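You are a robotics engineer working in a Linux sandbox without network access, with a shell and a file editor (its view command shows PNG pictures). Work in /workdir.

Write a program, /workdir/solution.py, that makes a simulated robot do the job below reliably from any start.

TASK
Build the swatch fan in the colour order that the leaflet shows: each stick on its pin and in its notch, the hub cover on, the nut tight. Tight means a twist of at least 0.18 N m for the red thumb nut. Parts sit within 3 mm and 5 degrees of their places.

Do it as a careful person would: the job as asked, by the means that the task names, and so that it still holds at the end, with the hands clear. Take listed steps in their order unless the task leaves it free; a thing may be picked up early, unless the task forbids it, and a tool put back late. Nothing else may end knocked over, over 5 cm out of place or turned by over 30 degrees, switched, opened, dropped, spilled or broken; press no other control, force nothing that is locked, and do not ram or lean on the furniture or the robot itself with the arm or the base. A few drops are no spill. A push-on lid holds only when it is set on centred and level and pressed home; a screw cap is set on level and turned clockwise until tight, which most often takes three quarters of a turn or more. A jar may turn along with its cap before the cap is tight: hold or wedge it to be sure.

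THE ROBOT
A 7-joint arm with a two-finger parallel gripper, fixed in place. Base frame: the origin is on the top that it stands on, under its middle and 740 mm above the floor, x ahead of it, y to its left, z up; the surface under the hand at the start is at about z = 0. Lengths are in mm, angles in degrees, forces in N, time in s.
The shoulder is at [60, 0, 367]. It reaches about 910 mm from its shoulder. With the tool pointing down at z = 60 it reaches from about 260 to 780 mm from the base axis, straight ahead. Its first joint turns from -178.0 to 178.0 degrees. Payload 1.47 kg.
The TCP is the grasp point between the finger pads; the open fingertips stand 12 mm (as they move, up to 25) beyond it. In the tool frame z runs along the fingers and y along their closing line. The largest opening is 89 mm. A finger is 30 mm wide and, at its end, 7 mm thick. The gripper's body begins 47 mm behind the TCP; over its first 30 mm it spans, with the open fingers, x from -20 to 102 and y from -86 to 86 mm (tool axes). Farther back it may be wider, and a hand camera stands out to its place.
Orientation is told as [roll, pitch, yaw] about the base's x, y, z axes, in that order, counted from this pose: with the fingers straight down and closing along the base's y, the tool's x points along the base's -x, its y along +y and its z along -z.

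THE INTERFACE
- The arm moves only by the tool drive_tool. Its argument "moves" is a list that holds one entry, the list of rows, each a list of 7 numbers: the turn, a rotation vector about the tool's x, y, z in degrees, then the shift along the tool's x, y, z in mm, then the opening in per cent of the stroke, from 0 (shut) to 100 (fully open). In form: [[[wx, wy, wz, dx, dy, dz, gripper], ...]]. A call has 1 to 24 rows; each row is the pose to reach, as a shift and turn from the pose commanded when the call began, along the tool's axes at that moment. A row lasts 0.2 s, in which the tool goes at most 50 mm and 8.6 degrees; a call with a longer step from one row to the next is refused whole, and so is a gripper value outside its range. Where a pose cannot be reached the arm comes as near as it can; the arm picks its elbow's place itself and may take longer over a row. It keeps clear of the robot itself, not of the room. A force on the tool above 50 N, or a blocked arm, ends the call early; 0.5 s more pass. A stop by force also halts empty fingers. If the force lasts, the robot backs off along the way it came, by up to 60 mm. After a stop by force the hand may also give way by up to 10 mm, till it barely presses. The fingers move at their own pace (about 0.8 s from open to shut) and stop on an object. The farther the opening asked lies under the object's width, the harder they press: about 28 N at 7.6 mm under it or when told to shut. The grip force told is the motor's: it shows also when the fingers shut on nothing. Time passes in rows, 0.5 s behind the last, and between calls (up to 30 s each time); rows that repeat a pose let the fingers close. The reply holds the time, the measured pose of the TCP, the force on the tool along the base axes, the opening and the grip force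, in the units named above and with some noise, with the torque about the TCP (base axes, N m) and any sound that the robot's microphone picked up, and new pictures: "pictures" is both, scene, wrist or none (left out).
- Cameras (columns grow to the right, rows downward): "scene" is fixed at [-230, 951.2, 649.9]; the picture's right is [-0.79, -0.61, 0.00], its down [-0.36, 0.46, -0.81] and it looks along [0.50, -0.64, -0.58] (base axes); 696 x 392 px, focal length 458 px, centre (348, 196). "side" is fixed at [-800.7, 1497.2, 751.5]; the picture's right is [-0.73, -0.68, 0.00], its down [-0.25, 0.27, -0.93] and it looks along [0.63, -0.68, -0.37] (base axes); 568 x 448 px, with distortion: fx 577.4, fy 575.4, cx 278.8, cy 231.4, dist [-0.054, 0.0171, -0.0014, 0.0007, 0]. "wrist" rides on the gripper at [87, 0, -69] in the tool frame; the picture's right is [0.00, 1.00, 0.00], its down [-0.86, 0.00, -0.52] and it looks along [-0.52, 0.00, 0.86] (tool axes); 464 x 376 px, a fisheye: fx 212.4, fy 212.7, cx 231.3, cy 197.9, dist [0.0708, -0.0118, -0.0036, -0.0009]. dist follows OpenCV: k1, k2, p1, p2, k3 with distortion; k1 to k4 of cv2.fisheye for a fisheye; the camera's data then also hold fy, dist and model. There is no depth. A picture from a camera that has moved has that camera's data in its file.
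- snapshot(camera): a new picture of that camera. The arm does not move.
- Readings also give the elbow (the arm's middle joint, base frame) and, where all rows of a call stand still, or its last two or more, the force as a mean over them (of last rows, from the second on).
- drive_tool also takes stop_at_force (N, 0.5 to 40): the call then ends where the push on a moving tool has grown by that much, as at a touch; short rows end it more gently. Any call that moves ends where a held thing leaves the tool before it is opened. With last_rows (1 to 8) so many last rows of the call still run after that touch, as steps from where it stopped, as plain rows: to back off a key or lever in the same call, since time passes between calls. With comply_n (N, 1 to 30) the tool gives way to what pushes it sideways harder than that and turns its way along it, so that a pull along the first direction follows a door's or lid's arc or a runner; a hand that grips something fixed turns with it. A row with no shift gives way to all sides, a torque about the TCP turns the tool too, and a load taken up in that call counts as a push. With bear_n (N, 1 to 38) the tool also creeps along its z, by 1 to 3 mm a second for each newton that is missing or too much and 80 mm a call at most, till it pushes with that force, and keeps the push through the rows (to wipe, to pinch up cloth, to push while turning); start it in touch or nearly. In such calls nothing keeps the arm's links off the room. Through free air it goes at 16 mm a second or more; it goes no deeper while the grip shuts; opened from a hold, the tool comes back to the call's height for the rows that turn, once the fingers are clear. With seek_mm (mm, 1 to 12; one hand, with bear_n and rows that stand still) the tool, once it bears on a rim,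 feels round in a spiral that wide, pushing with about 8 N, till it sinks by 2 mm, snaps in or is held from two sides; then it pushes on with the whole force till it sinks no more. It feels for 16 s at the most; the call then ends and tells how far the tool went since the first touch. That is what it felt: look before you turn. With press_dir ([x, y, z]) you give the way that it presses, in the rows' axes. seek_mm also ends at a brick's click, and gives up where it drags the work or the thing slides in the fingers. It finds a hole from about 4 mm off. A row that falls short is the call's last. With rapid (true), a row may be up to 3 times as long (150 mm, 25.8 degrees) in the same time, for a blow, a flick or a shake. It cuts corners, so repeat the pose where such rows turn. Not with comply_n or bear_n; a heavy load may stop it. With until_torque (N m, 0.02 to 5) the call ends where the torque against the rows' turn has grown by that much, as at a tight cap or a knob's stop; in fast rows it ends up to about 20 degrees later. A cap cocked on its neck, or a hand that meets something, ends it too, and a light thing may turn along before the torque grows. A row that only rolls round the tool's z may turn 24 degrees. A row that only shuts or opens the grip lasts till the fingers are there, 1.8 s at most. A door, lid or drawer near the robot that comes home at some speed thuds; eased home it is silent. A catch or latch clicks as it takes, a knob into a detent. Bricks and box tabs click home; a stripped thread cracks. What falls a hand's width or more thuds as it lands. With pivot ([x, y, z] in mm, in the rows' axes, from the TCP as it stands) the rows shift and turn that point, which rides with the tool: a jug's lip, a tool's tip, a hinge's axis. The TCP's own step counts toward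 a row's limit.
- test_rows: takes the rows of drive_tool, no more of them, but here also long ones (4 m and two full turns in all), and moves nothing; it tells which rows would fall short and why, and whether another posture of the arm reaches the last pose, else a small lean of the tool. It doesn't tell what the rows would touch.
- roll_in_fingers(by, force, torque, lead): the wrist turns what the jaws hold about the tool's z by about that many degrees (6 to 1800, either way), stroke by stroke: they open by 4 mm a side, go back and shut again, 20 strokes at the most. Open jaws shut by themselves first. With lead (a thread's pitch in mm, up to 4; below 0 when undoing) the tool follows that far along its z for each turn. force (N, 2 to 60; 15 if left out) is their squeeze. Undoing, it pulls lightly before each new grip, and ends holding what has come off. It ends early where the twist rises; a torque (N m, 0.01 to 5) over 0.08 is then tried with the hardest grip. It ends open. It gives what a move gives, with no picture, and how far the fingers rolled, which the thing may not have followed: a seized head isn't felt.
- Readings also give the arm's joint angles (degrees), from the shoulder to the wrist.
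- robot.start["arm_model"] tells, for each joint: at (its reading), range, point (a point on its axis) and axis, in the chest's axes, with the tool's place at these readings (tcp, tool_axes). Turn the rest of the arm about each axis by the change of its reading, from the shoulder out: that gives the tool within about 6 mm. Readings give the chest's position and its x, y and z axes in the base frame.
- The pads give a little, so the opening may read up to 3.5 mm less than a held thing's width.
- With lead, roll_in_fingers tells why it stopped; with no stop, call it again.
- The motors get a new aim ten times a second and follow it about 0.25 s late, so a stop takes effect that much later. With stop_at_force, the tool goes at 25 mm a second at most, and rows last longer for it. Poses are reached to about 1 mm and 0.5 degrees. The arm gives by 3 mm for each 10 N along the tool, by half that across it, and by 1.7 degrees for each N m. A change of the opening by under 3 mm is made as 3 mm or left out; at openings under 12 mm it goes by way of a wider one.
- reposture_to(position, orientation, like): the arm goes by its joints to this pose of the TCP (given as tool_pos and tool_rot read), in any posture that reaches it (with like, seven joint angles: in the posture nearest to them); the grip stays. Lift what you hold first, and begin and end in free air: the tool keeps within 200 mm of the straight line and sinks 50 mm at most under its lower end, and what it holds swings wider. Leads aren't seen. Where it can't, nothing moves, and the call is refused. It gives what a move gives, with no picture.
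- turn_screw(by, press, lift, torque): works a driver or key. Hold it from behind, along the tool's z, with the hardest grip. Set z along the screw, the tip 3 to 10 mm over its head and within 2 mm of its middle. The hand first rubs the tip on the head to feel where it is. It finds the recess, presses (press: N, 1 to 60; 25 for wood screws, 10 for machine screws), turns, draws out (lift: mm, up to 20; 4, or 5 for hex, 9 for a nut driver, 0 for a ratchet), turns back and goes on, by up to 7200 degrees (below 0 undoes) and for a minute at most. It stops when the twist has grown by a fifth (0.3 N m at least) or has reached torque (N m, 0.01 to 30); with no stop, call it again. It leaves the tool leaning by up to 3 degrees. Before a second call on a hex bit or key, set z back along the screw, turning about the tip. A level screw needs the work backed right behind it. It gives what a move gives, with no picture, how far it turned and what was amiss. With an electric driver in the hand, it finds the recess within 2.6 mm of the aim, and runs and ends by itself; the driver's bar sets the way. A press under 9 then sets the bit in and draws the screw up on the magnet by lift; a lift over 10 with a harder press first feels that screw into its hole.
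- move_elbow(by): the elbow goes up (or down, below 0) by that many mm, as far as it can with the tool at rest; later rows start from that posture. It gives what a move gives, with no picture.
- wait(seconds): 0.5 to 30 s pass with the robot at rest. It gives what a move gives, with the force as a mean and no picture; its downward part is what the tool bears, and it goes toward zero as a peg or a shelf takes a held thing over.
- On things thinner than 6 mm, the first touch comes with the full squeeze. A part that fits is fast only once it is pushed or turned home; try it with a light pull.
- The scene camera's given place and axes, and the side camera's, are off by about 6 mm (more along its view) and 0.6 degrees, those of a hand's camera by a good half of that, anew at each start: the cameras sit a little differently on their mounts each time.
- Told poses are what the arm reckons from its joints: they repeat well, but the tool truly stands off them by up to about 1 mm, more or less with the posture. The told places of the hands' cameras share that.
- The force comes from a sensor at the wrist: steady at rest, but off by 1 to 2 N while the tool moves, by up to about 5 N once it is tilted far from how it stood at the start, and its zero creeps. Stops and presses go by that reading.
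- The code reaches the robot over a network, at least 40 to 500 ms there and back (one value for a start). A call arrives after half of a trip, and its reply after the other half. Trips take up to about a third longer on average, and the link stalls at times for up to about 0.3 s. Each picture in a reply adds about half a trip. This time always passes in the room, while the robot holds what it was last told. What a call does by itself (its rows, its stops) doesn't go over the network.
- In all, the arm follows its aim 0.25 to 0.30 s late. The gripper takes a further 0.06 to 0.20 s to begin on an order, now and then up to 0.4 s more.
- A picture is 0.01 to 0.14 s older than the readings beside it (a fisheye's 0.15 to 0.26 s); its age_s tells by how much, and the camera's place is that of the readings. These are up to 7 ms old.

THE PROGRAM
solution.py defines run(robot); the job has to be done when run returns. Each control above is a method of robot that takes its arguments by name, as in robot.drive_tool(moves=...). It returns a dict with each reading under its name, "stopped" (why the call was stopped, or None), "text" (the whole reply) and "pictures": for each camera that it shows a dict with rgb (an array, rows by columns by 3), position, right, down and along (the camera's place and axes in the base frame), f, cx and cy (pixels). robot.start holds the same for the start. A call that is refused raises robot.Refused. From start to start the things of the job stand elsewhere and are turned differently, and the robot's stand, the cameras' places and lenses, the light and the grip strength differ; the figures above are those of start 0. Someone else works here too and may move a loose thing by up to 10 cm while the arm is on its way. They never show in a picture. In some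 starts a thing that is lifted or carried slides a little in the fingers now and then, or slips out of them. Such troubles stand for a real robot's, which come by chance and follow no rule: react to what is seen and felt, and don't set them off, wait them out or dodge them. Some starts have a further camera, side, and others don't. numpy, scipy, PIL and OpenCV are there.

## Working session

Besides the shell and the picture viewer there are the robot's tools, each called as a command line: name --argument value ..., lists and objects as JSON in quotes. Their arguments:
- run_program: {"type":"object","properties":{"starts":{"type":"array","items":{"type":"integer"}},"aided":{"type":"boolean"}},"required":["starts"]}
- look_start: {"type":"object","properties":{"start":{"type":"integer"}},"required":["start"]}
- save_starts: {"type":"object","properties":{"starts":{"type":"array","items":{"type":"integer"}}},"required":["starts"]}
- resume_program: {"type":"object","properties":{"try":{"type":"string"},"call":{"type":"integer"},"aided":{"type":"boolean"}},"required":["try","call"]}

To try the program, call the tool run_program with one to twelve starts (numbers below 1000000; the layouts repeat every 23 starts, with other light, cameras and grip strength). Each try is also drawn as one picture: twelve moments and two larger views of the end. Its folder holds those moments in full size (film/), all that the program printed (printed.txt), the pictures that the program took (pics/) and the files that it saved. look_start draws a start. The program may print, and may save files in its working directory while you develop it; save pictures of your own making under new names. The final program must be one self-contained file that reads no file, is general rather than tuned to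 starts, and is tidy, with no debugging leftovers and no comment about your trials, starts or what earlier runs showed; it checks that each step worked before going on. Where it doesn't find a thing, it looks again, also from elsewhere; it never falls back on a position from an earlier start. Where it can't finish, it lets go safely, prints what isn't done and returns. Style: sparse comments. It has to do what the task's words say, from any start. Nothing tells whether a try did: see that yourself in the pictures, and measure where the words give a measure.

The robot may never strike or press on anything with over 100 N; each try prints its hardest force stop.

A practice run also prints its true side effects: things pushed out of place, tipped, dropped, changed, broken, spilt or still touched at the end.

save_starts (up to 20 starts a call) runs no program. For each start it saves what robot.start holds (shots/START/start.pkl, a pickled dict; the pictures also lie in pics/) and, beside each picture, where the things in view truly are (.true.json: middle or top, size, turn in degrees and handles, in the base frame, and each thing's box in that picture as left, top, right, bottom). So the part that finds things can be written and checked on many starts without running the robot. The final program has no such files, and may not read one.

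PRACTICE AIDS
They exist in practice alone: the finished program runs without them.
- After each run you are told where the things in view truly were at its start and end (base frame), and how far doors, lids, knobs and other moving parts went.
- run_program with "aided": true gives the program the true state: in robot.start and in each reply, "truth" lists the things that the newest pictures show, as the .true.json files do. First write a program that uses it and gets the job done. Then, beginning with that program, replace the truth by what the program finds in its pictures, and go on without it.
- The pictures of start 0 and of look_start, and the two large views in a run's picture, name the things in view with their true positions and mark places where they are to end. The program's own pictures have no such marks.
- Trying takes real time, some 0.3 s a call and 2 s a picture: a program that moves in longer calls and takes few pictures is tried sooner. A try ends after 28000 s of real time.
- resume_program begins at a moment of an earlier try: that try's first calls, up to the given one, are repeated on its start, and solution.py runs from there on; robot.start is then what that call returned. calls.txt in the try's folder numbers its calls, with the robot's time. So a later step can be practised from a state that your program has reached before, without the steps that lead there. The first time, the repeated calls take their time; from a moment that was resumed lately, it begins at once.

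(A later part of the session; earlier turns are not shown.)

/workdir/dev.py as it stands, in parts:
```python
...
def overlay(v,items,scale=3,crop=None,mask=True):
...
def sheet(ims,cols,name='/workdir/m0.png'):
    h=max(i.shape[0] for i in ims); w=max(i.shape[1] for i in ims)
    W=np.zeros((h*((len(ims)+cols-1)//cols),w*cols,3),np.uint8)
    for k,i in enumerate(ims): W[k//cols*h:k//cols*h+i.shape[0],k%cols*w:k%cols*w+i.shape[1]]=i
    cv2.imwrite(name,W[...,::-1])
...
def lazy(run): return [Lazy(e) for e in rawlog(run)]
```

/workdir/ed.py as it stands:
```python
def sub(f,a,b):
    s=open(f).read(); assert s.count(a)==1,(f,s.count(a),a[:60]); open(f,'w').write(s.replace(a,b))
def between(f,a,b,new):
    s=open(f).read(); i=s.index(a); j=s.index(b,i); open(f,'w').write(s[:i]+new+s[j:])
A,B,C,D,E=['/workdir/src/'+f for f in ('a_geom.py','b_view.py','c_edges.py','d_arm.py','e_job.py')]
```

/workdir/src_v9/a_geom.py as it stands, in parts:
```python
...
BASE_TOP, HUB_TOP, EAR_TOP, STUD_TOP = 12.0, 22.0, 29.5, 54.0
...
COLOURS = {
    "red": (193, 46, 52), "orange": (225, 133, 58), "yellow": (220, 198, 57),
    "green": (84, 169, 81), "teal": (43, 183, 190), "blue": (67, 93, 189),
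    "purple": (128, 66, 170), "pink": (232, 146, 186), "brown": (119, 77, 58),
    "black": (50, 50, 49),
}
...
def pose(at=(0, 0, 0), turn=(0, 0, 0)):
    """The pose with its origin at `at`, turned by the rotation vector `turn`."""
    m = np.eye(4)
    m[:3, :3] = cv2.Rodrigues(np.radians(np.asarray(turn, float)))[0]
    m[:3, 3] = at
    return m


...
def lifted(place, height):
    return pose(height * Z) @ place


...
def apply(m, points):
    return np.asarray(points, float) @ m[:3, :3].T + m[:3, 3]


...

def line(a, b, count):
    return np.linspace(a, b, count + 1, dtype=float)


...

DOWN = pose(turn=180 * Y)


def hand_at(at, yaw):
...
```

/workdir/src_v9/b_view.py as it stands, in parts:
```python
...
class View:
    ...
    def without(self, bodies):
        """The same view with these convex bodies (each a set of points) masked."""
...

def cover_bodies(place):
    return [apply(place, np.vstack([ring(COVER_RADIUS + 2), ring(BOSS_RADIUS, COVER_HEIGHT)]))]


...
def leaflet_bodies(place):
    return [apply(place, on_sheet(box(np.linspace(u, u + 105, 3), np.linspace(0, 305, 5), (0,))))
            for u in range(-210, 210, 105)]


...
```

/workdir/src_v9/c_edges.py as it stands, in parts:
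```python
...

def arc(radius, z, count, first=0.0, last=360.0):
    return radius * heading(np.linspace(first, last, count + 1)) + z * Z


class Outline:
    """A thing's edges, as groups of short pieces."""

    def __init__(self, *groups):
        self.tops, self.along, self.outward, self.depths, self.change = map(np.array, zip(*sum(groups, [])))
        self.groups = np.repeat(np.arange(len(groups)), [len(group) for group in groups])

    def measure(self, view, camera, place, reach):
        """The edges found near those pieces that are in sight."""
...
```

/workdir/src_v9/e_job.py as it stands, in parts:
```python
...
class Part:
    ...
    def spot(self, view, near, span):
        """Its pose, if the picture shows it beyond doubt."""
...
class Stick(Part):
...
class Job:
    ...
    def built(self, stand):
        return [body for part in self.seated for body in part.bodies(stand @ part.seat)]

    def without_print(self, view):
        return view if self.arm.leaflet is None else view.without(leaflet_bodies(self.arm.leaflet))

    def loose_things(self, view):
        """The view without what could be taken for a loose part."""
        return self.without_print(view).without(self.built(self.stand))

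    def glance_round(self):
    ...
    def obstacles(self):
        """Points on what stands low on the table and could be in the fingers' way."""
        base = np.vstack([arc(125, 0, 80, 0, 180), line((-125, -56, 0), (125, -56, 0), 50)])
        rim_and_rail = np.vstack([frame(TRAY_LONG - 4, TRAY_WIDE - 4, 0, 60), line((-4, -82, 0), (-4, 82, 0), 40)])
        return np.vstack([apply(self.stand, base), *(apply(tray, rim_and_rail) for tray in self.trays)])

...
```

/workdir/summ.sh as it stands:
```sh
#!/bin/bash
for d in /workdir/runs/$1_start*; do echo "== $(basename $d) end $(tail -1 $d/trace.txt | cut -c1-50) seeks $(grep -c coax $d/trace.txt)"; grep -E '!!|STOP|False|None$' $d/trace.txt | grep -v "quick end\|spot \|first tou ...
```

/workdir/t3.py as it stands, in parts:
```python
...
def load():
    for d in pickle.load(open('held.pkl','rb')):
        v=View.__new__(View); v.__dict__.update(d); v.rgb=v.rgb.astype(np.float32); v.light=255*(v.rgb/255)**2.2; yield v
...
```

run_program --starts '[1032,200,201,202,203,204,205,206,207,208,209,210]'

```text
start 1032: the program ran to its end; ended at 543 s after 287 calls; force stops 0; side effects: none; picture: runs/034_start1032/film.png
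truly, at the start (base frame, mm): swatch stand middle [224.0, 360.0, 27.0], turned -92.0 degrees; blue swatch stick middle [337.0, 677.0, 17.0], turned 1.0 degrees; red swatch stick middle [338.0, 643.0, 17.0], turned 1.0 degrees; black swatch stick middle [338.0, 609.0, 17.0], turned 1.0 degrees; yellow swatch stick middle [339.0, 575.0, 17.0], turned 1.0 degrees; pink swatch stick middle [339.0, 541.0, 17.0], turned 1.0 degrees; hub cover middle [220.0, 606.0, 12.0], turned -89.0 degrees; green swatch stick middle [311.0, 139.0, 17.0], turned -1.0 degrees; brown swatch stick middle [311.0, 105.0, 17.0], turned -1.0 degrees; orange swatch stick middle [310.0, 71.0, 17.0], turned -1.0 degrees; purple swatch stick middle [309.0, 37.0, 17.0], turned -1.0 degrees; teal swatch stick middle [309.0, 4.0, 17.0], turned -1.0 degrees; red thumb nut middle [366.0, 208.0, 7.0], turned 12.0 degrees; swatch fan leaflet middle [540.0, 250.0, 133.0], turned -92.0 degrees; white swatch tray middle [295.0, 608.0, 9.0], turned -89.0 degrees; grey swatch tray middle [267.0, 72.0, 9.0], turned -91.0 degrees
truly, at the end (base frame, mm): swatch stand middle [223.0, 355.0, 27.0], turned -93.0 degrees; blue swatch stick middle [288.0, 336.0, 25.0], turned -12.0 degrees; red swatch stick middle [209.0, 456.0, 25.0], turned 78.0 degrees; black swatch stick middle [200.0, 256.0, 25.0], turned -83.0 degrees; yellow swatch stick middle [263.0, 425.0, 25.0], turned 42.0 degrees; pink swatch stick middle [257.0, 282.0, 25.0], turned -47.0 degrees; hub cover middle [188.0, 357.0, 34.0], turned -6.0 degrees; green swatch stick middle [281.0, 398.0, 25.0], turned 24.0 degrees; brown swatch stick middle [231.0, 264.0, 25.0], turned -65.0 degrees; orange swatch stick middle [239.0, 444.0, 25.0],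 turned 60.0 degrees; purple swatch stick middle [277.0, 307.0, 25.0], turned -29.0 degrees; teal swatch stick middle [289.0, 368.0, 25.0], turned 7.0 degrees; red thumb nut middle [189.0, 357.0, 55.0], turned -79.0 degrees; white swatch tray middle [295.0, 608.0, 9.0], turned -89.0 degrees; grey swatch tray middle [267.0, 72.0, 9.0], turned -91.0 degrees; swatch fan leaflet middle [540.0, 250.0, 133.0], turned -92.0 degrees
!! t=527.1 tighten: quick end
The fan is built and the nut is tight.

start 200: the program ran to its end; ended at 536 s after 282 calls; force stops 0; side effects: none; picture: runs/034_start200/film.png
truly, at the start (base frame, mm): swatch stand middle [226.0, 401.0, 27.0], turned -86.0 degrees; blue swatch stick middle [311.0, 738.0, 17.0], turned 8.0 degrees; red swatch stick middle [316.0, 705.0, 17.0], turned 8.0 degrees; black swatch stick middle [320.0, 671.0, 17.0], turned 8.0 degrees; yellow swatch stick middle [325.0, 637.0, 17.0], turned 8.0 degrees; pink swatch stick middle [329.0, 604.0, 17.0], turned 8.0 degrees; hub cover middle [203.0, 656.0, 12.0], turned -82.0 degrees; green swatch stick middle [332.0, 213.0, 17.0], turned 1.0 degrees; brown swatch stick middle [333.0, 179.0, 17.0], turned 1.0 degrees; orange swatch stick middle [333.0, 145.0, 17.0], turned 1.0 degrees; purple swatch stick middle [334.0, 111.0, 17.0], turned 1.0 degrees; teal swatch stick middle [334.0, 77.0, 17.0], turned 1.0 degrees; red thumb nut middle [204.0, 100.0, 11.0], turned 86.0 degrees
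truly, at the end (base frame, mm): swatch stand middle [225.0, 399.0, 27.0], turned -86.0 degrees; blue swatch stick middle [291.0, 389.0, 25.0], turned -4.0 degrees; red swatch stick middle [198.0, 498.0, 25.0], turned 86.0 degrees; black swatch stick middle [213.0, 298.0, 25.0], turned -77.0 degrees; yellow swatch stick middle [256.0, 474.0, 25.0], turned 50.0 degrees; pink swatch stick middle [268.0, 331.0, 25.0], turned -40.0 degrees; hub cover middle [191.0, 397.0, 34.0], turned 5.0 degrees; green swatch stick middle [277.0, 449.0, 25.0], turned 31.0 degrees; brown swatch stick middle [243.0, 310.0, 25.0], turned -58.0 degrees; orange swatch stick middle [229.0, 491.0, 25.0], turned 68.0 degrees; purple swatch stick middle [284.0, 358.0, 25.0], turned -23.0 degrees; teal swatch stick middle [289.0, 420.0, 25.0], turned 13.0 degrees; red thumb nut middle [190.0, 397.0, 55.0], turned 18.0 degrees; grey swatch tray middle [290.0, 144.0, 9.0], turned -89.0 degrees; white swatch tray middle [278.0, 666.0, 9.0], turned -82.0 degrees; swatch fan leaflet middle [559.0, 247.0, 133.0], turned -88.0 degrees
!! t=520.2 tighten: quick end
The fan is built and the nut is tight.

start 201: the program ran to its end; ended at 630 s after 302 calls; force stops 0; side effects: none; picture: runs/034_start201/film.png
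truly, at the start (base frame, mm): swatch stand middle [442.0, 55.0, 27.0], turned 142.0 degrees; blue swatch stick middle [700.0, 257.0, 17.0], turned -49.0 degrees; red swatch stick middle [675.0, 234.0, 17.0], turned -49.0 degrees; black swatch stick middle [649.0, 212.0, 17.0], turned -49.0 degrees; yellow swatch stick middle [623.0, 190.0, 17.0], turned -49.0 degrees; pink swatch stick middle [597.0, 168.0, 17.0], turned -49.0 degrees; hub cover middle [572.0, 302.0, 12.0], turned -139.0 degrees; green swatch stick middle [341.0, -117.0, 17.0], turned -54.0 degrees; brown swatch stick middle [314.0, -137.0, 17.0], turned -54.0 degrees; orange swatch stick middle [286.0, -157.0, 17.0], turned -54.0 degrees; purple swatch stick middle [259.0, -177.0, 17.0], turned -54.0 degrees; teal swatch stick middle [231.0, -196.0, 17.0], turned -54.0 degrees; red thumb nut middle [173.0, -118.0, 11.0], turned -67.0 degrees; white swatch tray middle [620.0, 245.0, 9.0], turned -139.0 degrees
truly, at the end (base frame, mm): swatch stand middle [440.0, 54.0, 27.0], turned 142.0 degrees; blue swatch stick middle [387.0, 12.0, 25.0], turned -137.0 degrees; red swatch stick middle [531.0, 8.0, 25.0], turned -47.0 degrees; black swatch stick middle [373.0, 131.0, 25.0], turned 151.0 degrees; yellow swatch stick middle [474.0, -19.0, 25.0], turned -83.0 degrees; pink swatch stick middle [360.0, 68.0, 25.0], turned -173.0 degrees; hub cover middle [462.0, 82.0, 34.0], turned -138.0 degrees; green swatch stick middle [442.0, -18.0, 25.0], turned -101.0 degrees; brown swatch stick middle [361.0, 100.0, 25.0], turned 169.0 degrees; orange swatch stick middle [504.0, -10.0, 25.0], turned -65.0 degrees; purple swatch stick middle [369.0, 38.0, 25.0], turned -155.0 degrees; teal swatch stick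 middle [412.0, -7.0, 25.0], turned -119.0 degrees; red thumb nut middle [461.0, 82.0, 55.0], turned -164.0 degrees; white swatch tray middle [620.0, 245.0, 9.0], turned -139.0 degrees; swatch fan leaflet middle [565.0, -223.0, 133.0], turned -141.0 degrees; grey swatch tray middle [261.0, -121.0, 9.0], turned -144.0 degrees
!! t=611.4 tighten: quick end
The fan is built and the nut is tight.

start 202: the program ran to its end; ended at 488 s after 277 calls; force stops 0; side effects: none; picture: runs/034_start202/film.png
truly, at the start (base frame, mm): swatch stand middle [224.0, 353.0, 27.0], turned -84.0 degrees; blue swatch stick middle [340.0, 677.0, 17.0], turned -3.0 degrees; red swatch stick middle [338.0, 643.0, 17.0], turned -3.0 degrees; black swatch stick middle [336.0, 609.0, 17.0], turned -3.0 degrees; yellow swatch stick middle [334.0, 575.0, 17.0], turned -3.0 degrees; pink swatch stick middle [332.0, 541.0, 17.0], turned -3.0 degrees; hub cover middle [218.0, 616.0, 12.0], turned -93.0 degrees; green swatch stick middle [343.0, 163.0, 17.0], turned -2.0 degrees; brown swatch stick middle [342.0, 129.0, 17.0], turned -2.0 degrees; orange swatch stick middle [341.0, 95.0, 17.0], turned -2.0 degrees; purple swatch stick middle [339.0, 61.0, 17.0], turned -2.0 degrees; teal swatch stick middle [338.0, 27.0, 17.0], turned -2.0 degrees; red thumb nut middle [249.0, 128.0, 11.0], turned -101.0 degrees; white swatch tray middle [293.0, 612.0, 9.0], turned -93.0 degrees
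truly, at the end (base frame, mm): swatch stand middle [223.0, 354.0, 27.0], turned -84.0 degrees; blue swatch stick middle [290.0, 345.0, 25.0], turned -3.0 degrees; red swatch stick middle [194.0, 451.0, 25.0], turned 87.0 degrees; black swatch stick middle [215.0, 253.0, 25.0], turned -75.0 degrees; yellow swatch stick middle [253.0, 429.0, 25.0], turned 51.0 degrees; pink swatch stick middle [268.0, 287.0, 25.0], turned -39.0 degrees; hub cover middle [189.0, 350.0, 34.0], turned -3.0 degrees; green swatch stick middle [274.0, 406.0, 25.0], turned 33.0 degrees; brown swatch stick middle [244.0, 265.0, 25.0], turned -57.0 degrees; orange swatch stick middle [225.0, 445.0, 25.0], turned 69.0 degrees; purple swatch stick middle [284.0, 314.0, 25.0], turned -21.0 degrees; teal swatch stick middle [287.0, 377.0, 25.0], turned 15.0 degrees; red thumb nut middle [189.0, 350.0, 55.0], turned -165.0 degrees; grey swatch tray middle [297.0, 97.0, 9.0], turned -92.0 degrees; white swatch tray middle [293.0, 612.0, 9.0], turned -93.0 degrees; swatch fan leaflet middle [557.0, 204.0, 133.0], turned -91.0 degrees
truly, parts that move: pink mailer front wall turns from 90 (shut) to 0 (open) degrees: 0 at the start, 0 to 0 on the way, 0 at the end
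!! t=472.5 tighten: quick end
The fan is built and the nut is tight.

start 203: the program ran to its end; ended at 584 s after 273 calls; force stops 0; side effects: none; picture: runs/034_start203/film.png
truly, at the start (base frame, mm): swatch stand middle [176.0, 401.0, 27.0], turned 24.0 degrees; blue swatch stick middle [320.0, 737.0, 17.0], turned -1.0 degrees; red swatch stick middle [319.0, 703.0, 17.0], turned -1.0 degrees; black swatch stick middle [318.0, 669.0, 17.0], turned -1.0 degrees; yellow swatch stick middle [318.0, 635.0, 17.0], turned -1.0 degrees; pink swatch stick middle [317.0, 601.0, 17.0], turned -1.0 degrees; hub cover middle [200.0, 671.0, 12.0], turned -91.0 degrees; green swatch stick middle [319.0, 208.0, 17.0], turned -1.0 degrees; brown swatch stick middle [318.0, 174.0, 17.0], turned -1.0 degrees; orange swatch stick middle [318.0, 140.0, 17.0], turned -1.0 degrees; purple swatch stick middle [317.0, 106.0, 17.0], turned -1.0 degrees; teal swatch stick middle [317.0, 72.0, 17.0], turned -1.0 degrees; red thumb nut middle [224.0, 225.0, 11.0], turned 81.0 degrees; grey swatch tray middle [275.0, 141.0, 9.0], turned -91.0 degrees
truly, at the end (base frame, mm): swatch stand middle [176.0, 401.0, 27.0], turned 24.0 degrees; blue swatch stick middle [163.0, 467.0, 25.0], turned 105.0 degrees; red swatch stick middle [92.0, 342.0, 25.0], turned -164.0 degrees; black swatch stick middle [275.0, 425.0, 25.0], turned 33.0 degrees; yellow swatch stick middle [96.0, 405.0, 25.0], turned 159.0 degrees; pink swatch stick middle [226.0, 464.0, 25.0], turned 69.0 degrees; hub cover middle [190.0, 369.0, 34.0], turned 105.0 degrees; green swatch stick middle [111.0, 432.0, 25.0], turned 141.0 degrees; brown swatch stick middle [253.0, 448.0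, 25.0], turned 51.0 degrees; orange swatch stick middle [89.0, 374.0, 25.0], turned 177.0 degrees; purple swatch stick middle [195.0, 470.0, 25.0], turned 87.0 degrees; teal swatch stick middle [135.0, 454.0, 25.0], turned 123.0 degrees; red thumb nut middle [190.0, 369.0, 55.0], turned -33.0 degrees; grey swatch tray middle [275.0, 141.0, 9.0], turned -91.0 degrees; white swatch tray middle [275.0, 670.0, 9.0], turned -91.0 degrees; swatch fan leaflet middle [543.0, 277.0, 133.0], turned -91.0 degrees
!! t=566.3 tighten: quick end
The fan is built and the nut is tight.

start 204: the program ran to its end; ended at 498 s after 280 calls; force stops 0; side effects: none; picture: runs/034_start204/film.png
truly, at the start (base frame, mm): swatch stand middle [224.0, 360.0, 27.0], turned -92.0 degrees; blue swatch stick middle [337.0, 677.0, 17.0], turned 1.0 degrees; red swatch stick middle [338.0, 643.0, 17.0], turned 1.0 degrees; black swatch stick middle [338.0, 609.0, 17.0], turned 1.0 degrees; yellow swatch stick middle [339.0, 575.0, 17.0], turned 1.0 degrees; pink swatch stick middle [339.0, 541.0, 17.0], turned 1.0 degrees; hub cover middle [220.0, 606.0, 12.0], turned -89.0 degrees; green swatch stick middle [311.0, 139.0, 17.0], turned -1.0 degrees; brown swatch stick middle [311.0, 105.0, 17.0], turned -1.0 degrees; orange swatch stick middle [310.0, 71.0, 17.0], turned -1.0 degrees; purple swatch stick middle [309.0, 37.0, 17.0], turned -1.0 degrees; teal swatch stick middle [309.0, 4.0, 17.0], turned -1.0 degrees; red thumb nut middle [366.0, 208.0, 7.0], turned 12.0 degrees; swatch fan leaflet middle [540.0, 250.0, 133.0], turned -92.0 degrees; white swatch tray middle [295.0, 608.0, 9.0], turned -89.0 degrees; grey swatch tray middle [267.0, 72.0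, 9.0], turned -91.0 degrees
truly, at the end (base frame, mm): swatch stand middle [224.0, 359.0, 27.0], turned -92.0 degrees; blue swatch stick middle [289.0, 342.0, 25.0], turned -11.0 degrees; red swatch stick middle [209.0, 460.0, 25.0], turned 79.0 degrees; black swatch stick middle [201.0, 260.0, 25.0], turned -83.0 degrees; yellow swatch stick middle [263.0, 430.0, 25.0], turned 43.0 degrees; pink swatch stick middle [259.0, 287.0, 25.0], turned -47.0 degrees; hub cover middle [188.0, 361.0, 34.0], turned -1.0 degrees; green swatch stick middle [281.0, 404.0, 25.0], turned 25.0 degrees; brown swatch stick middle [232.0, 269.0, 25.0], turned -65.0 degrees; orange swatch stick middle [238.0, 449.0, 25.0], turned 61.0 degrees; purple swatch stick middle [278.0, 312.0, 25.0], turned -29.0 degrees; teal swatch stick middle [290.0, 374.0, 25.0], turned 7.0 degrees; red thumb nut middle [189.0, 360.0, 55.0], turned -78.0 degrees; white swatch tray middle [295.0, 608.0, 9.0], turned -89.0 degrees; grey swatch tray middle [267.0, 72.0, 9.0], turned -91.0 degrees; swatch fan leaflet middle [540.0, 250.0, 133.0], turned -92.0 degrees
!! t=482.6 tighten: quick end
The fan is built and the nut is tight.

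start 205: the program ran to its end; ended at 516 s after 278 calls; force stops 0; side effects: none; picture: runs/034_start205/film.png
truly, at the start (base frame, mm): swatch stand middle [214.0, 405.0, 27.0], turned -97.0 degrees; blue swatch stick middle [327.0, 735.0, 17.0], turned -6.0 degrees; red swatch stick middle [324.0, 701.0, 17.0], turned -6.0 degrees; black swatch stick middle [320.0, 667.0, 17.0], turned -6.0 degrees; yellow swatch stick middle [317.0, 633.0, 17.0], turned -6.0 degrees; pink swatch stick middle [313.0, 599.0, 17.0], turned -6.0 degrees; hub cover middle [203.0, 679.0, 12.0], turned -96.0 degrees; green swatch stick middle [319.0, 209.0, 17.0], turned 1.0 degrees; brown swatch stick middle [320.0, 175.0, 17.0], turned 1.0 degrees; orange swatch stick middle [321.0, 141.0, 17.0], turned 1.0 degrees; purple swatch stick middle [321.0, 107.0, 17.0], turned 1.0 degrees; teal swatch stick middle [322.0, 73.0, 17.0], turned 1.0 degrees; red thumb nut middle [221.0, 206.0, 11.0], turned 129.0 degrees; swatch fan leaflet middle [563.0, 301.0, 133.0], turned -85.0 degrees; grey swatch tray middle [277.0, 140.0, 9.0], turned -89.0 degrees
truly, at the end (base frame, mm): swatch stand middle [211.0, 402.0, 27.0], turned -97.0 degrees; blue swatch stick middle [274.0, 378.0, 25.0], turned -16.0 degrees; red swatch stick middle [205.0, 503.0, 25.0], turned 74.0 degrees; black swatch stick middle [179.0, 304.0, 25.0], turned -88.0 degrees; yellow swatch stick middle [256.0, 468.0, 25.0], turned 38.0 degrees; pink swatch stick middle [239.0, 326.0, 25.0], turned -52.0 degrees; hub cover middle [177.0, 407.0, 34.0], turned -21.0 degrees; green swatch stick middle [272.0, 441.0, 25.0], turned 20.0 degrees; brown swatch stick middle [211.0, 311.0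, 25.0], turned -70.0 degrees; orange swatch stick middle [233.0, 490.0, 25.0], turned 56.0 degrees; purple swatch stick middle [261.0, 350.0, 25.0], turned -34.0 degrees; teal swatch stick middle [278.0, 409.0, 25.0], turned 2.0 degrees; red thumb nut middle [177.0, 406.0, 55.0], turned 35.0 degrees; grey swatch tray middle [277.0, 140.0, 9.0], turned -89.0 degrees; white swatch tray middle [277.0, 672.0, 9.0], turned -96.0 degrees; swatch fan leaflet middle [563.0, 301.0, 133.0], turned -85.0 degrees
!! t=500.6 tighten: quick end
The fan is built and the nut is tight.

start 206: the program ran to its end; ended at 530 s after 283 calls; force stops 0; side effects: none; picture: runs/034_start206/film.png
truly, at the start (base frame, mm): swatch stand middle [235.0, 407.0, 27.0], turned -97.0 degrees; blue swatch stick middle [334.0, 734.0, 17.0], turned -2.0 degrees; red swatch stick middle [332.0, 700.0, 17.0], turned -2.0 degrees; black swatch stick middle [331.0, 666.0, 17.0], turned -2.0 degrees; yellow swatch stick middle [330.0, 632.0, 17.0], turned -2.0 degrees; pink swatch stick middle [329.0, 598.0, 17.0], turned -2.0 degrees; hub cover middle [213.0, 670.0, 12.0], turned -92.0 degrees; green swatch stick middle [332.0, 200.0, 17.0], turned 5.0 degrees; brown swatch stick middle [334.0, 166.0, 17.0], turned 5.0 degrees; orange swatch stick middle [337.0, 132.0, 17.0], turned 5.0 degrees; purple swatch stick middle [340.0, 98.0, 17.0], turned 5.0 degrees; teal swatch stick middle [343.0, 65.0, 17.0], turned 5.0 degrees; red thumb nut middle [239.0, 198.0, 11.0], turned 23.0 degrees; white swatch tray middle [288.0, 667.0, 9.0], turned -92.0 degrees
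truly, at the end (base frame, mm): swatch stand middle [235.0, 407.0, 27.0], turned -96.0 degrees; blue swatch stick middle [298.0, 384.0, 25.0], turned -15.0 degrees; red swatch stick middle [228.0, 508.0, 25.0], turned 74.0 degrees; black swatch stick middle [205.0, 309.0, 25.0], turned -87.0 degrees; yellow swatch stick middle [279.0, 473.0, 25.0], turned 38.0 degrees; pink swatch stick middle [263.0, 331.0, 25.0], turned -52.0 degrees; hub cover middle [201.0, 410.0, 34.0], turned -15.0 degrees; green swatch stick middle [295.0, 446.0, 25.0], turned 21.0 degrees; brown swatch stick middle [236.0, 316.0, 25.0], turned -70.0 degrees; orange swatch stick middle [256.0, 495.0, 25.0], turned 57.0 degrees; purple swatch stick middle [285.0, 354.0, 25.0], turned -34.0 degrees; teal swatch stick middle [302.0, 415.0, 25.0], turned 3.0 degrees; red thumb nut middle [201.0, 410.0, 55.0], turned -102.0 degrees; white swatch tray middle [288.0, 667.0, 9.0], turned -92.0 degrees; grey swatch tray middle [294.0, 129.0, 9.0], turned -85.0 degrees; swatch fan leaflet middle [565.0, 320.0, 133.0], turned -90.0 degrees
!! t=514.1 tighten: quick end
The fan is built and the nut is tight.

start 207: the program ran to its end; ended at 625 s after 276 calls; force stops 0; side effects: none; picture: runs/034_start207/film.png
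truly, at the start (base frame, mm): swatch stand middle [186.0, 333.0, 27.0], turned -17.0 degrees; blue swatch stick middle [323.0, 688.0, 17.0], turned -3.0 degrees; red swatch stick middle [321.0, 654.0, 17.0], turned -3.0 degrees; black swatch stick middle [319.0, 620.0, 17.0], turned -3.0 degrees; yellow swatch stick middle [317.0, 586.0, 17.0], turned -3.0 degrees; pink swatch stick middle [315.0, 552.0, 17.0], turned -3.0 degrees; hub cover middle [201.0, 626.0, 12.0], turned -93.0 degrees; green swatch stick middle [306.0, 149.0, 17.0], turned 1.0 degrees; brown swatch stick middle [306.0, 115.0, 17.0], turned 1.0 degrees; orange swatch stick middle [306.0, 81.0, 17.0], turned 1.0 degrees; purple swatch stick middle [307.0, 47.0, 17.0], turned 1.0 degrees; teal swatch stick middle [307.0, 13.0, 17.0], turned 1.0 degrees; red thumb nut middle [360.0, 218.0, 7.0], turned -10.0 degrees; white swatch tray middle [276.0, 622.0, 9.0], turned -93.0 degrees; grey swatch tray middle [263.0, 81.0, 9.0], turned -89.0 degrees
truly, at the end (base frame, mm): swatch stand middle [186.0, 333.0, 27.0], turned -17.0 degrees; blue swatch stick middle [219.0, 392.0, 25.0], turned 65.0 degrees; red swatch stick middle [84.0, 344.0, 25.0], turned 154.0 degrees; black swatch stick middle [276.0, 287.0, 25.0], turned -8.0 degrees; yellow swatch stick middle [127.0, 389.0, 25.0], turned 118.0 degrees; pink swatch stick middle [265.0, 348.0, 25.0], turned 28.0 degrees; hub cover middle [176.0, 300.0, 34.0], turned 68.0 degrees; green swatch stick middle [157.0, 400.0, 25.0], turned 100.0 degrees; brown swatch stick middle [275.0, 318.0, 25.0], turned 10.0 degrees; orange swatch stick middle [102.0, 370.0, 25.0], turned 137.0 degrees; purple swatch stick middle [246.0, 373.0, 25.0],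 turned 46.0 degrees; teal swatch stick middle [189.0, 401.0, 25.0], turned 83.0 degrees; red thumb nut middle [176.0, 300.0, 55.0], turned -94.0 degrees; grey swatch tray middle [263.0, 81.0, 9.0], turned -89.0 degrees; white swatch tray middle [276.0, 622.0, 9.0], turned -93.0 degrees; swatch fan leaflet middle [550.0, 202.0, 133.0], turned -91.0 degrees
!! t=606.3 tighten: quick end
The fan is built and the nut is tight.

start 208: the program ran to its end; ended at 495 s after 278 calls; force stops 0; side effects: none; picture: runs/034_start208/film.png
truly, at the start (base frame, mm): swatch stand middle [216.0, 356.0, 27.0], turned -176.0 degrees; blue swatch stick middle [330.0, 672.0, 17.0], turned -1.0 degrees; red swatch stick middle [329.0, 638.0, 17.0], turned -1.0 degrees; black swatch stick middle [329.0, 604.0, 17.0], turned -1.0 degrees; yellow swatch stick middle [328.0, 570.0, 17.0], turned -1.0 degrees; pink swatch stick middle [328.0, 536.0, 17.0], turned -1.0 degrees; hub cover middle [210.0, 605.0, 12.0], turned -91.0 degrees; green swatch stick middle [327.0, 145.0, 17.0], turned 2.0 degrees; brown swatch stick middle [328.0, 112.0, 17.0], turned 2.0 degrees; orange swatch stick middle [329.0, 78.0, 17.0], turned 2.0 degrees; purple swatch stick middle [330.0, 44.0, 17.0], turned 2.0 degrees; teal swatch stick middle [331.0, 10.0, 17.0], turned 2.0 degrees; red thumb nut middle [319.0, 207.0, 7.0], turned 154.0 degrees; swatch fan leaflet middle [576.0, 212.0, 133.0], turned -90.0 degrees; grey swatch tray middle [285.0, 76.0, 9.0], turned -88.0 degrees; white swatch tray middle [285.0, 605.0, 9.0], turned -91.0 degrees
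truly, at the end (base frame, mm): swatch stand middle [216.0, 356.0, 27.0], turned -175.0 degrees; blue swatch stick middle [205.0, 290.0, 25.0], turned -95.0 degrees; red swatch stick middle [314.0, 383.0, 25.0], turned -4.0 degrees; black swatch stick middle [115.0, 367.0, 25.0], turned -166.0 degrees; yellow swatch stick middle [290.0, 325.0, 25.0], turned -40.0 degrees; pink swatch stick middle [148.0, 313.0, 25.0], turned -130.0 degrees; hub cover middle [213.0, 391.0, 34.0], turned -85.0 degrees; green swatch stick middle [266.0, 305.0, 25.0], turned -58.0 degrees; brown swatch stick middle [127.0, 337.0, 25.0], turned -148.0 degrees; orange swatch stick middle [307.0, 353.0, 25.0], turned -22.0 degrees; purple swatch stick middle [174.0, 297.0, 25.0], turned -113.0 degrees; teal swatch stick middle [237.0, 292.0, 25.0], turned -77.0 degrees; red thumb nut middle [213.0, 391.0, 55.0], turned 81.0 degrees; white swatch tray middle [285.0, 604.0, 9.0], turned -91.0 degrees; grey swatch tray middle [285.0, 76.0, 9.0], turned -88.0 degrees; swatch fan leaflet middle [576.0, 212.0, 133.0], turned -90.0 degrees
!! t=477.7 tighten: quick end
The fan is built and the nut is tight.

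start 209: the program ran to its end; ended at 544 s after 301 calls; force stops 0; side effects: none; picture: runs/034_start209/film.png
truly, at the start (base frame, mm): swatch stand middle [472.0, -136.0, 27.0], turned 51.0 degrees; blue swatch stick middle [262.0, 164.0, 17.0], turned 58.0 degrees; red swatch stick middle [291.0, 146.0, 17.0], turned 58.0 degrees; black swatch stick middle [319.0, 128.0, 17.0], turned 58.0 degrees; yellow swatch stick middle [348.0, 110.0, 17.0], turned 58.0 degrees; pink swatch stick middle [377.0, 92.0, 17.0], turned 58.0 degrees; hub cover middle [257.0, 28.0, 12.0], turned -32.0 degrees; green swatch stick middle [651.0, -202.0, 17.0], turned 48.0 degrees; brown swatch stick middle [677.0, -225.0, 17.0], turned 48.0 degrees; orange swatch stick middle [702.0, -247.0, 17.0], turned 48.0 degrees; purple swatch stick middle [727.0, -270.0, 17.0], turned 48.0 degrees; teal swatch stick middle [753.0, -292.0, 17.0], turned 48.0 degrees; red thumb nut middle [667.0, -338.0, 11.0], turned -134.0 degrees; white swatch tray middle [297.0, 91.0, 9.0], turned -32.0 degrees; swatch fan leaflet middle [811.0, -5.0, 133.0], turned -49.0 degrees; grey swatch tray middle [673.0, -280.0, 9.0], turned -42.0 degrees
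truly, at the end (base frame, mm): swatch stand middle [472.0, -136.0, 27.0], turned 51.0 degrees; blue swatch stick middle [430.0, -83.0, 25.0], turned 133.0 degrees; red swatch stick middle [424.0, -226.0, 25.0], turned -138.0 degrees; black swatch stick middle [548.0, -70.0, 25.0], turned 61.0 degrees; yellow swatch stick middle [398.0, -169.0, 25.0], turned -173.0 degrees; pink swatch stick middle [487.0, -57.0, 25.0], turned 96.0 degrees; hub cover middle [499.0, -158.0, 34.0], turned 104.0 degrees; green swatch stick middle [400.0, -137.0, 25.0], turned 169.0 degrees; brown swatch stick middle [518.0, -58.0, 25.0], turned 79.0 degrees; orange swatch stick middle [407.0, -200.0, 25.0], turned -155.0 degrees; purple swatch stick middle [456.0, -65.0, 25.0], turned 114.0 degrees; teal swatch stick middle [411.0, -107.0, 25.0], turned 150.0 degrees; red thumb nut middle [499.0, -157.0, 55.0], turned -66.0 degrees; grey swatch tray middle [673.0, -279.0, 9.0], turned -42.0 degrees; swatch fan leaflet middle [811.0, -5.0, 133.0], turned -49.0 degrees; white swatch tray middle [296.0, 91.0, 9.0], turned -32.0 degrees
truly, parts that move: pink mailer right outer wall turns from 90 (shut) to 0 (open) degrees: -0 at the start, -0 to -0 on the way, -0 at the end; pink mailer right front ear turns from 90 (shut) to 0 (open) degrees: -0 at the start, -0 to -0 on the way, -0 at the end
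!! t=525.9 tighten: quick end
The fan is built and the nut is tight.

start 210: the program ran to its end; ended at 520 s after 275 calls; force stops 0; side effects: none; picture: runs/034_start210/film.png
truly, at the start (base frame, mm): swatch stand middle [404.0, -199.0, 27.0], turned 70.0 degrees; blue swatch stick middle [742.0, -341.0, 17.0], turned -90.0 degrees; red swatch stick middle [708.0, -341.0, 17.0], turned -90.0 degrees; black swatch stick middle [674.0, -341.0, 17.0], turned -90.0 degrees; yellow swatch stick middle [640.0, -341.0, 17.0], turned -90.0 degrees; pink swatch stick middle [606.0, -340.0, 17.0], turned -90.0 degrees; hub cover middle [674.0, -222.0, 12.0], turned 180.0 degrees; green swatch stick middle [209.0, -325.0, 17.0], turned -95.0 degrees; brown swatch stick middle [175.0, -322.0, 17.0], turned -95.0 degrees; orange swatch stick middle [141.0, -319.0, 17.0], turned -95.0 degrees; purple swatch stick middle [107.0, -316.0, 17.0], turned -95.0 degrees; teal swatch stick middle [73.0, -313.0, 17.0], turned -95.0 degrees; red thumb nut middle [167.0, -226.0, 11.0], turned -113.0 degrees; swatch fan leaflet middle [334.0, -529.0, 133.0], turned 179.0 degrees; grey swatch tray middle [145.0, -276.0, 9.0], turned 175.0 degrees
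truly, at the end (base frame, mm): swatch stand middle [405.0, -199.0, 27.0], turned 70.0 degrees; blue swatch stick middle [348.0, -162.0, 25.0], turned 151.0 degrees; red swatch stick middle [389.0, -300.0, 25.0], turned -119.0 degrees; black swatch stick middle [456.0, -112.0, 25.0], turned 79.0 degrees; yellow swatch stick middle [345.0, -253.0, 25.0], turned -155.0 degrees; pink swatch stick middle [394.0, -119.0, 25.0], turned 115.0 degrees; hub cover middle [438.0, -211.0, 34.0], turned 160.0 degrees; green swatch stick middle [337.0, -224.0, 25.0], turned -173.0 degrees; brown swatch stick middle [424.0, -110.0, 25.0], turned 97.0 degrees; orange swatch stick middle [364.0, -280.0, 25.0], turned -137.0 degrees; purple swatch stick middle [368.0, -137.0, 25.0], turned 133.0 degrees; teal swatch stick middle [337.0, -191.0, 25.0], turned 169.0 degrees; red thumb nut middle [437.0, -211.0, 55.0], turned -176.0 degrees; white swatch tray middle [674.0, -297.0, 9.0], turned 180.0 degrees; swatch fan leaflet middle [334.0, -529.0, 133.0], turned 179.0 degrees; grey swatch tray middle [145.0, -276.0, 9.0], turned 175.0 degrees
!! t=501.5 tighten: quick end
The fan is built and the nut is tight.
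```

```bash
cd /workdir; cp good_v3.py solution.py; ./summ.sh 034 120 5 | head -40; grep -n "spot brown" runs/034_start1032/trace.txt | cut -c1-120 | head; for d in runs/034_start* runs/032_start*; do n=$(awk '/===== survey/{f=1} f' $d/trace.txt | grep -c "spot .* None"); [ $n -gt 0 ] && echo $d $n && awk '/===== survey/{f=1} f' $d/trace.txt | grep "spot .* None" | head -3; done
```

```text
== 034_start1032 end  540.8 c286 p79 recover done seeks 4
== 034_start200 end  533.9 c281 p77 recover done seeks 6
 435.8 c228 p63 sits yellow stick False
== 034_start201 end  628.0 c301 p84 recover done seeks 4
 460.1 c223 p63 sits teal stick False
 460.1 c223 p63 sits pink stick False
 466.7 c225 p64 sits teal stick False
== 034_start202 end  486.4 c276 p77 recover done seeks 4
== 034_start203 end  581.6 c272 p77 recover done seeks 1
== 034_start204 end  496.7 c279 p77 recover done seeks 3
== 034_start205 end  514.5 c277 p77 recover done seeks 3
== 034_start206 end  528.5 c282 p77 recover done seeks 6
== 034_start207 end  622.1 c275 p76 recover done seeks 4
== 034_start208 end  493.0 c277 p77 recover done seeks 3
== 034_start209 end  542.0 c300 p84 recover done seeks 4
 403.7 c226 p64 sits green stick False
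 408.8 c228 p65 sits green stick False
== 034_start210 end  517.9 c274 p77 recover done seeks 2
30:  75.3 c26 p11 spot brown stick [296.3, 344.1, 23.4, 0.1, -0.3, 104.0]
168: 379.6 c191 p53 spot brown stick None
172: 393.0 c195 p55 spot brown stick [253.8, 107.0, 11.4, -0.1, -1.0, -1.2]
174: 395.6 c197 p56 spot brown stick [253.8, 106.9, 13.5, -0.2, -0.2, -1.3]
runs/034_start1032 1
 379.6 c191 p53 spot brown stick None
runs/032_start118 1
 384.7 c188 p53 spot brown stick None
```

```bash
cd /workdir; for s in 201 209; do echo == $s; grep -E "sits|inspect|lower|coax|spot_stand" runs/034_start$s/trace.txt | awk '$3~/p6[3-9]|p70/' | cut -c1-105 | grep -v "sits .* True" | head -32; done; grep -B8 "install ===== teal" runs/034_start201/trace.txt | head -9 | cut -c1-110;  grep -B8 "install ===== green" runs/034_start209/trace.txt | head -9 | cut -c1-110
```

```text
== 201
 460.1 c223 p63 spot_stand [461.0, 81.2, -0.1, -0.0, 0.2, 141.7] 0.93
 460.1 c223 p63 fit sits 1.00 [0.1, 0.3, 0.4, 0.0, 0.3, 0.5]
 460.1 c223 p63 fit sits 1.00 [-0.2, 0.5, 0.3, 0.0, 0.3, 0.3]
 460.1 c223 p63 fit sits 0.98 [-0.4, 0.6, 0.1, 0.1, 0.1, 0.3]
 460.1 c223 p63 fit sits 1.00 [-0.4, 0.1, 0.7, -0.0, 0.8, 0.5]
 460.1 c223 p63 fit sits 0.97 [-0.9, 2.6, 0.9, -0.0, 0.9, -2.1]
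 460.1 c223 p63 sits teal stick False
 460.1 c223 p63 fit sits 1.00 [-0.3, 0.4, 0.2, 0.0, 0.3, -0.2]
 460.1 c223 p63 fit sits 1.00 [-0.2, 0.5, 0.6, 0.1, 0.6, -0.1]
 460.1 c223 p63 fit sits 0.99 [-0.1, 1.1, 2.0, -0.0, 1.8, -0.6]
 460.1 c223 p63 sits pink stick False
 460.1 c223 p63 fit sits 0.98 [-0.2, 0.1, -0.1, -0.0, -0.1, 0.1]
 460.1 c223 p63 fit sits 0.89 [-0.3, -0.9, -0.3, -0.1, -0.3, 0.2]
 466.7 c225 p64 spot_stand [462.1, 80.8, -0.1, -0.2, -0.0, 141.7] 0.96
 466.7 c225 p64 fit sits 1.00 [0.5, 2.3, 2.3, -0.0, 2.0, -2.1]
 466.7 c225 p64 sits teal stick False
 470.5 c227 p65 spot_stand [461.0, 80.7, -0.6, 0.2, 0.1, 141.8] 0.90
 470.5 c227 p65 fit sits 0.97 [0.1, 0.6, -0.3, -0.0, -0.4, 0.0]
 470.5 c227 p65 inspect 9 seated
 490.9 c238 p68 spot_stand [462.4, 82.0, 0.6, 0.2, 0.2, 141.6] 0.77
 494.2 c240 p69 spot_stand [461.9, 80.8, -0.3, -0.3, 0.2, 141.7] 0.91
 497.6 c242 p69 lower 2.4 F=[-0.6, 0.8, 0.5]
 513.9 c244 p69 coax 2.4 -> 2.3 seek
 518.6 c247 p70 spot_stand [462.0, 80.8, -0.0, -0.3, 0.1, 141.8] 0.96
 518.6 c247 p70 fit sits 1.00 [0.3, -0.3, -0.5, -0.0, -0.5, -0.4]
== 209
 394.1 c222 p63 spot_stand [498.7, -157.1, -0.1, -0.1, -0.0, 51.4] 0.97
 394.1 c222 p63 fit sits 0.94 [-0.3, 0.1, -0.3, 0.0, -0.2, -0.1]
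 403.7 c226 p64 spot_stand [499.3, -157.7, -0.4, 0.1, 0.1, 51.4] 0.92
 403.7 c226 p64 fit sits 0.98 [-0.1, 0.6, -0.1, 0.0, -0.1, 0.0]
 403.7 c226 p64 fit sits 1.00 [-0.1, 0.8, -0.2, 0.0, -0.2, 0.0]
 403.7 c226 p64 fit sits 1.00 [-0.2, 0.2, 0.8, -0.0, 0.7, 0.5]
 403.7 c226 p64 fit sits 1.00 [-0.5, 3.1, 0.8, 0.0, 0.8, -2.6]
 403.7 c226 p64 sits green stick False
 403.7 c226 p64 fit sits 1.00 [-0.3, 0.5, -0.4, -0.0, -0.3, 0.0]
 403.7 c226 p64 fit sits 1.00 [-0.4, 0.4, -0.2, 0.0, -0.1, 0.0]
 403.7 c226 p64 fit sits 1.00 [-0.1, 0.4, -0.1, -0.0, 0.0, -0.2]
 403.7 c226 p64 fit sits 1.00 [-0.1, -0.0, -0.4, 0.1, -0.4, -0.2]
 403.7 c226 p64 fit sits 0.97 [-0.0, 0.2, -0.4, -0.0, -0.3, 0.2]
 403.7 c226 p64 fit sits 1.00 [-0.5, -0.6, -0.7, -0.0, -0.6, 0.3]
 408.8 c228 p65 spot_stand [498.6, -158.2, -0.1, -0.1, 0.1, 51.4] 0.99
 408.8 c228 p65 fit sits 1.00 [0.3, 2.2, 2.4, 0.0, 2.1, -2.1]
 408.8 c228 p65 sits green stick False
 408.8 c228 p65 inspect 9 seated
 422.9 c238 p68 spot_stand [499.8, -158.8, 0.1, 0.0, 0.1, 51.7] 0.86
 425.7 c240 p69 spot_stand [498.7, -158.1, -0.2, -0.1, 0.2, 51.4] 1.00
 428.8 c242 p69 lower 0.2 F=[-0.1, 0.1, 0.1]
 432.9 c245 p70 spot_stand [498.8, -158.2, 0.0, -0.1, 0.1, 51.4] 1.00
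 432.9 c245 p70 fit sits 1.00 [-0.0, -0.2, -0.4, -0.0, -0.3, -0.1]
 245.1 c114 p35 spot_stand [465.0, 83.3, 0.4, 0.1, 0.3, 142.7] 0.94
 248.4 c116 p36 fit size_up 1.00 [-0.3, -0.1, 0.5, 0.0, 0.1, 0.1]
 248.4 c116 p36 spot_stand [464.5, 81.4, -0.2, 0.0, 0.3, 142.0] 0.90
 252.2 c118 p36 lower 0.1 F=[-0.2, 0.0, 0.6]
 253.8 c119 p36 grip 17.0 -> 16.8 G=0.0 F=[-1.3, 0.0, 1.2]
 256.7 c121 p37 spot_stand [464.5, 81.3, -0.2, -0.0, 0.2, 142.0] 0.90
 256.7 c121 p37 fit sits 0.98 [0.0, 0.5, -0.1, 0.0, -0.1, 0.0]
 256.7 c121 p37 sits teal stick True
 259.6 c123 p37 install ===== teal stick
 203.9 c100 p31 spot_stand [499.5, -158.1, 0.2, 0.1, 0.2, 51.3] 0.85
 206.7 c102 p32 fit size_up 1.00 [0.2, 0.1, -0.3, -0.0, -0.2, -0.0]
 206.7 c102 p32 spot_stand [498.9, -157.9, -0.1, -0.1, 0.2, 51.3] 1.00
 209.8 c104 p32 lower -0.2 F=[0.1, -0.1, 0.3]
 211.3 c105 p32 grip 17.0 -> 16.4 G=0.1 F=[0.1, 2.2, 0.2]
 214.0 c107 p33 spot_stand [498.9, -157.9, -0.2, -0.1, 0.1, 51.3] 0.99
 214.0 c107 p33 fit sits 1.00 [-0.2, -0.1, -0.7, 0.0, -0.5, 0.1]
 214.0 c107 p33 sits green stick True
 216.6 c109 p33 install ===== green stick
```

```bash
cd /workdir; cat dev.py | head -70; cat t28.py
```

```text
import sys,time,pickle,json,glob,os
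GAMMA=float(os.environ.get('GAMMA',2.2))
exec(''.join(open('/workdir/src/'+f).read() for f in ('a_geom.py','b_view.py','c_edges.py','d_arm.py','e_job.py')))
from kin import start,truth
import vis
np.set_printoptions(precision=2,suppress=True,linewidth=170)
def tp(T,name):
    t=T.get(name)
    if t is None: return None
    m=level([*t['centre'][:2],0],t['yaw'])
    if 'stand' in name: return m@pose([0,-34.5,0])
    if 'leaflet' in name: return m@pose([0,-97.2,0])
    if 'stick' in name: return m@pose([-57,0,0])
    if 'tray' in name: return m@pose(turn=90*Z)
    return m
CAM=np.eye(4); CAM[:3,:3]=Rotation.from_matrix(np.array([[0,1,0],[-.857,0,-.515],[-.515,0,.857]]).T).as_matrix(); CAM[:3,3]=(87,0,-69)
def lv(f,width=88.8,mount=np.eye(4)):
    v=View(vis.load(f[:-4] if f.endswith('.png') else f))
    if v.fisheye:
        v.pose=v.told@mount; v.tool=v.told@inv(CAM)
        v=v.without([apply(v.tool,b) for b in hand_bodies(width)])
    return v
def six(m): return np.r_[m[:3,3],turn_of(m)]
def overlay(v,items,scale=3,crop=None,mask=True):
    im=v.rgb.copy()
    if mask: im[v.mask==0]=im[v.mask==0]*0.7+np.array([0,0,60])
    im=cv2.resize(im.clip(0,255).astype(np.uint8),None,fx=scale,fy=scale,interpolation=cv2.INTER_CUBIC)
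    P=lambda uv:tuple(int(round(((c+.5)*scale-.5)*8)) for c in uv)
    for o,place in items:
        p,uv,n,ok,*_=o.measure(v,v.pose,place,2)
        for a,b,k in zip(v.project(apply(place,p)),uv,ok):
            if k: cv2.line(im,P(a),P(b),(255,0,255),1,cv2.LINE_AA,3)
            cv2.circle(im,P(a),9,(0,255,0) if k else (255,0,0),-1,cv2.LINE_AA,3)
    if crop is not None:
        c,w,h=crop; u,vv=(v.project(np.array(c,float))*scale).astype(int); w*=scale;h*=scale
        im=np.pad(im,((h,h),(w,w),(0,0)))[max(0,vv+h-h//2):vv+h+h//2,max(0,u+w-w//2):u+w+w//2]
    return im
def sheet(ims,cols,name='/workdir/m0.png'):
    h=max(i.shape[0] for i in ims); w=max(i.shape[1] for i in ims)
    W=np.zeros((h*((len(ims)+cols-1)//cols),w*cols,3),np.uint8)
    for k,i in enumerate(ims): W[k//cols*h:k//cols*h+i.shape[0],k%cols*w:k%cols*w+i.shape[1]]=i
    cv2.imwrite(name,W[...,::-1])
def logviews(run):
    out=[]
    for tag,r,mount in pickle.load(open(glob.glob(f'/workdir/runs/{run}_*')[0]+'/log.pkl','rb')):
        v=View(r['pictures']['wrist']); v.pose=v.told@mount; v.tool=tool_pose(r); v.width=r['width']; v.tag=tag
        v=v.without([apply(v.tool,b) for b in hand_bodies(r['width'])]); v.truth={t['name']:t for t in r.get('truth') or []}
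        out.append(v)
    return out

STICKS={c:stick_pattern(c) for c in COLOURS}; COVER=cover_pattern(); NUT=nut_pattern()
STICK_EDGES=stick_outline(); COVER_EDGES=cover_outline(); NUT_EDGES=nut_outline()
def mk(st,k):
    v=View(st['pictures'][k])
    if k=='wrist': v=v.without([apply(tool_pose(st),b) for b in hand_bodies(st['width'])])
    return v
def log(run):
    d=glob.glob(f"/workdir/runs/{run}"+("" if "_" in run else "_*"))[0]; out=[]
    with open(d+'/log.pkl','rb') as f:
        while True:
            try: tag,r,mount,stand,held=pickle.load(f)
            except EOFError: break
            v=View(r['pictures']['wrist']); v.pose=v.told@mount; v.tool=tool_pose(r); v.width=r['width']; v.tag=tag
            v=v.without([apply(v.tool,b) for b in hand_bodies(r['width'])]); v.truth={t['name']:t for t in r.get('truth') or []}
            v.stand,v.held,v.reply=stand,held,r
            out.append(v)
    return out
def rawlog(run):
    d=glob.glob(f"/workdir/runs/{run}"+("" if "_" in run else "_*"))[0]
    if not os.path.exists(d+'/log.pkl'): return
from dev import *
L=lazy(sys.argv[1]); idx=[int(x) for x in sys.argv[2].split(',')]
sc=float(sys.argv[3]) if len(sys.argv)>3 else 1.4
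sheet([cv2.resize(L[i].reply['pictures']['wrist']['rgb'],None,fx=sc,fy=sc,interpolation=cv2.INTER_CUBIC) for i in idx],int(sys.argv[4]) if len(sys.argv)>4 else 2)
p=L[0].reply['pictures']['wrist']; print({k:v for k,v in p.items() if k!='rgb'})
```

```bash
cd /workdir; grep "spot brown" runs/032_start118/trace.txt | head -2; python - <<'P'
from ed import *
sub(B,'''def cover_bodies(place):''','''def stand_bodies(place):
    return [apply(place, np.vstack([STAND_BASE, STAND_BASE + EAR_TOP * Z]))]


def cover_bodies(place):''')
s=open(C).read()
a=s.index("def arc("); b=s.index("class Outline"); arc=s[a:b]; open(C,'w').write(s[:a]+s[b:])
sub(A,"def line(a, b, count):",arc+"def line(a, b, count):")
sub(A,'''DOWN = pose(turn=180 * Y)
''','''DOWN = pose(turn=180 * Y)
STAND_BASE = np.vstack([arc(125, 0, 80, 0, 180), line((-125, -56, 0), (125, -56, 0), 50)])
''')
sub(E,'''        base = np.vstack([arc(125, 0, 80, 0, 180), line((-125, -56, 0), (125, -56, 0), 50)])
''','')
sub(E,"apply(self.stand, base)","apply(self.stand, STAND_BASE)")
sub(E,'''        """The view without what could be taken for a loose part."""
        return self.without_print(view).without(self.built(self.stand))
''','''        """The view without what could be taken for a loose part. None lies on the stand before one was lifted."""
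        bodies = stand_bodies(self.stand) if self.in_hand is None else self.built(self.stand)
        return self.without_print(view).without(bodies)
''')
P
cat > t39.py <<'P'
from dev import *
ims=[]
for run,idx in (('034_start1032',(11,12,13,14)),('032_start118',(11,12,13,14))):
    L=lazy(run); st=pickle.load(open(f'runs/{run}/state_survey.pkl','rb'))
    for i in idx:
        v=L[i].without(leaflet_bodies(st['leaflet'])); w=v.without(stand_bodies(st['stand']))
        a,b=([c for c in COLOURS if Stick(c).spot(x,apply(x.pose,170*Z),300) is not None] for x in (v,w))
        print(run,i,a,b); ims.append(overlay(w,[],1))
ims+= [overlay(lazy('034_start201')[64],[],2,mask=False)[100:476,230:694],overlay(lazy('034_start209')[65],[],2,mask=False)[100:476,230:694]]
sheet(ims,4)
P
timeout 500 python t39.py
```

```text
  85.5 c26 p11 spot brown stick [416.3, -330.1, 14.5, 1.0, -2.8, 43.4]
 384.7 c188 p53 spot brown stick NoneTraceback (most recent call last):
  File "/workdir/t39.py", line 6, in <module>
    v=L[i].without(leaflet_bodies(st['leaflet'])); w=v.without(stand_bodies(st['stand']))
      ^^^^^^^^^^^^
AttributeError: 'Lazy' object has no attribute 'without'
```

View /workdir/m0.png

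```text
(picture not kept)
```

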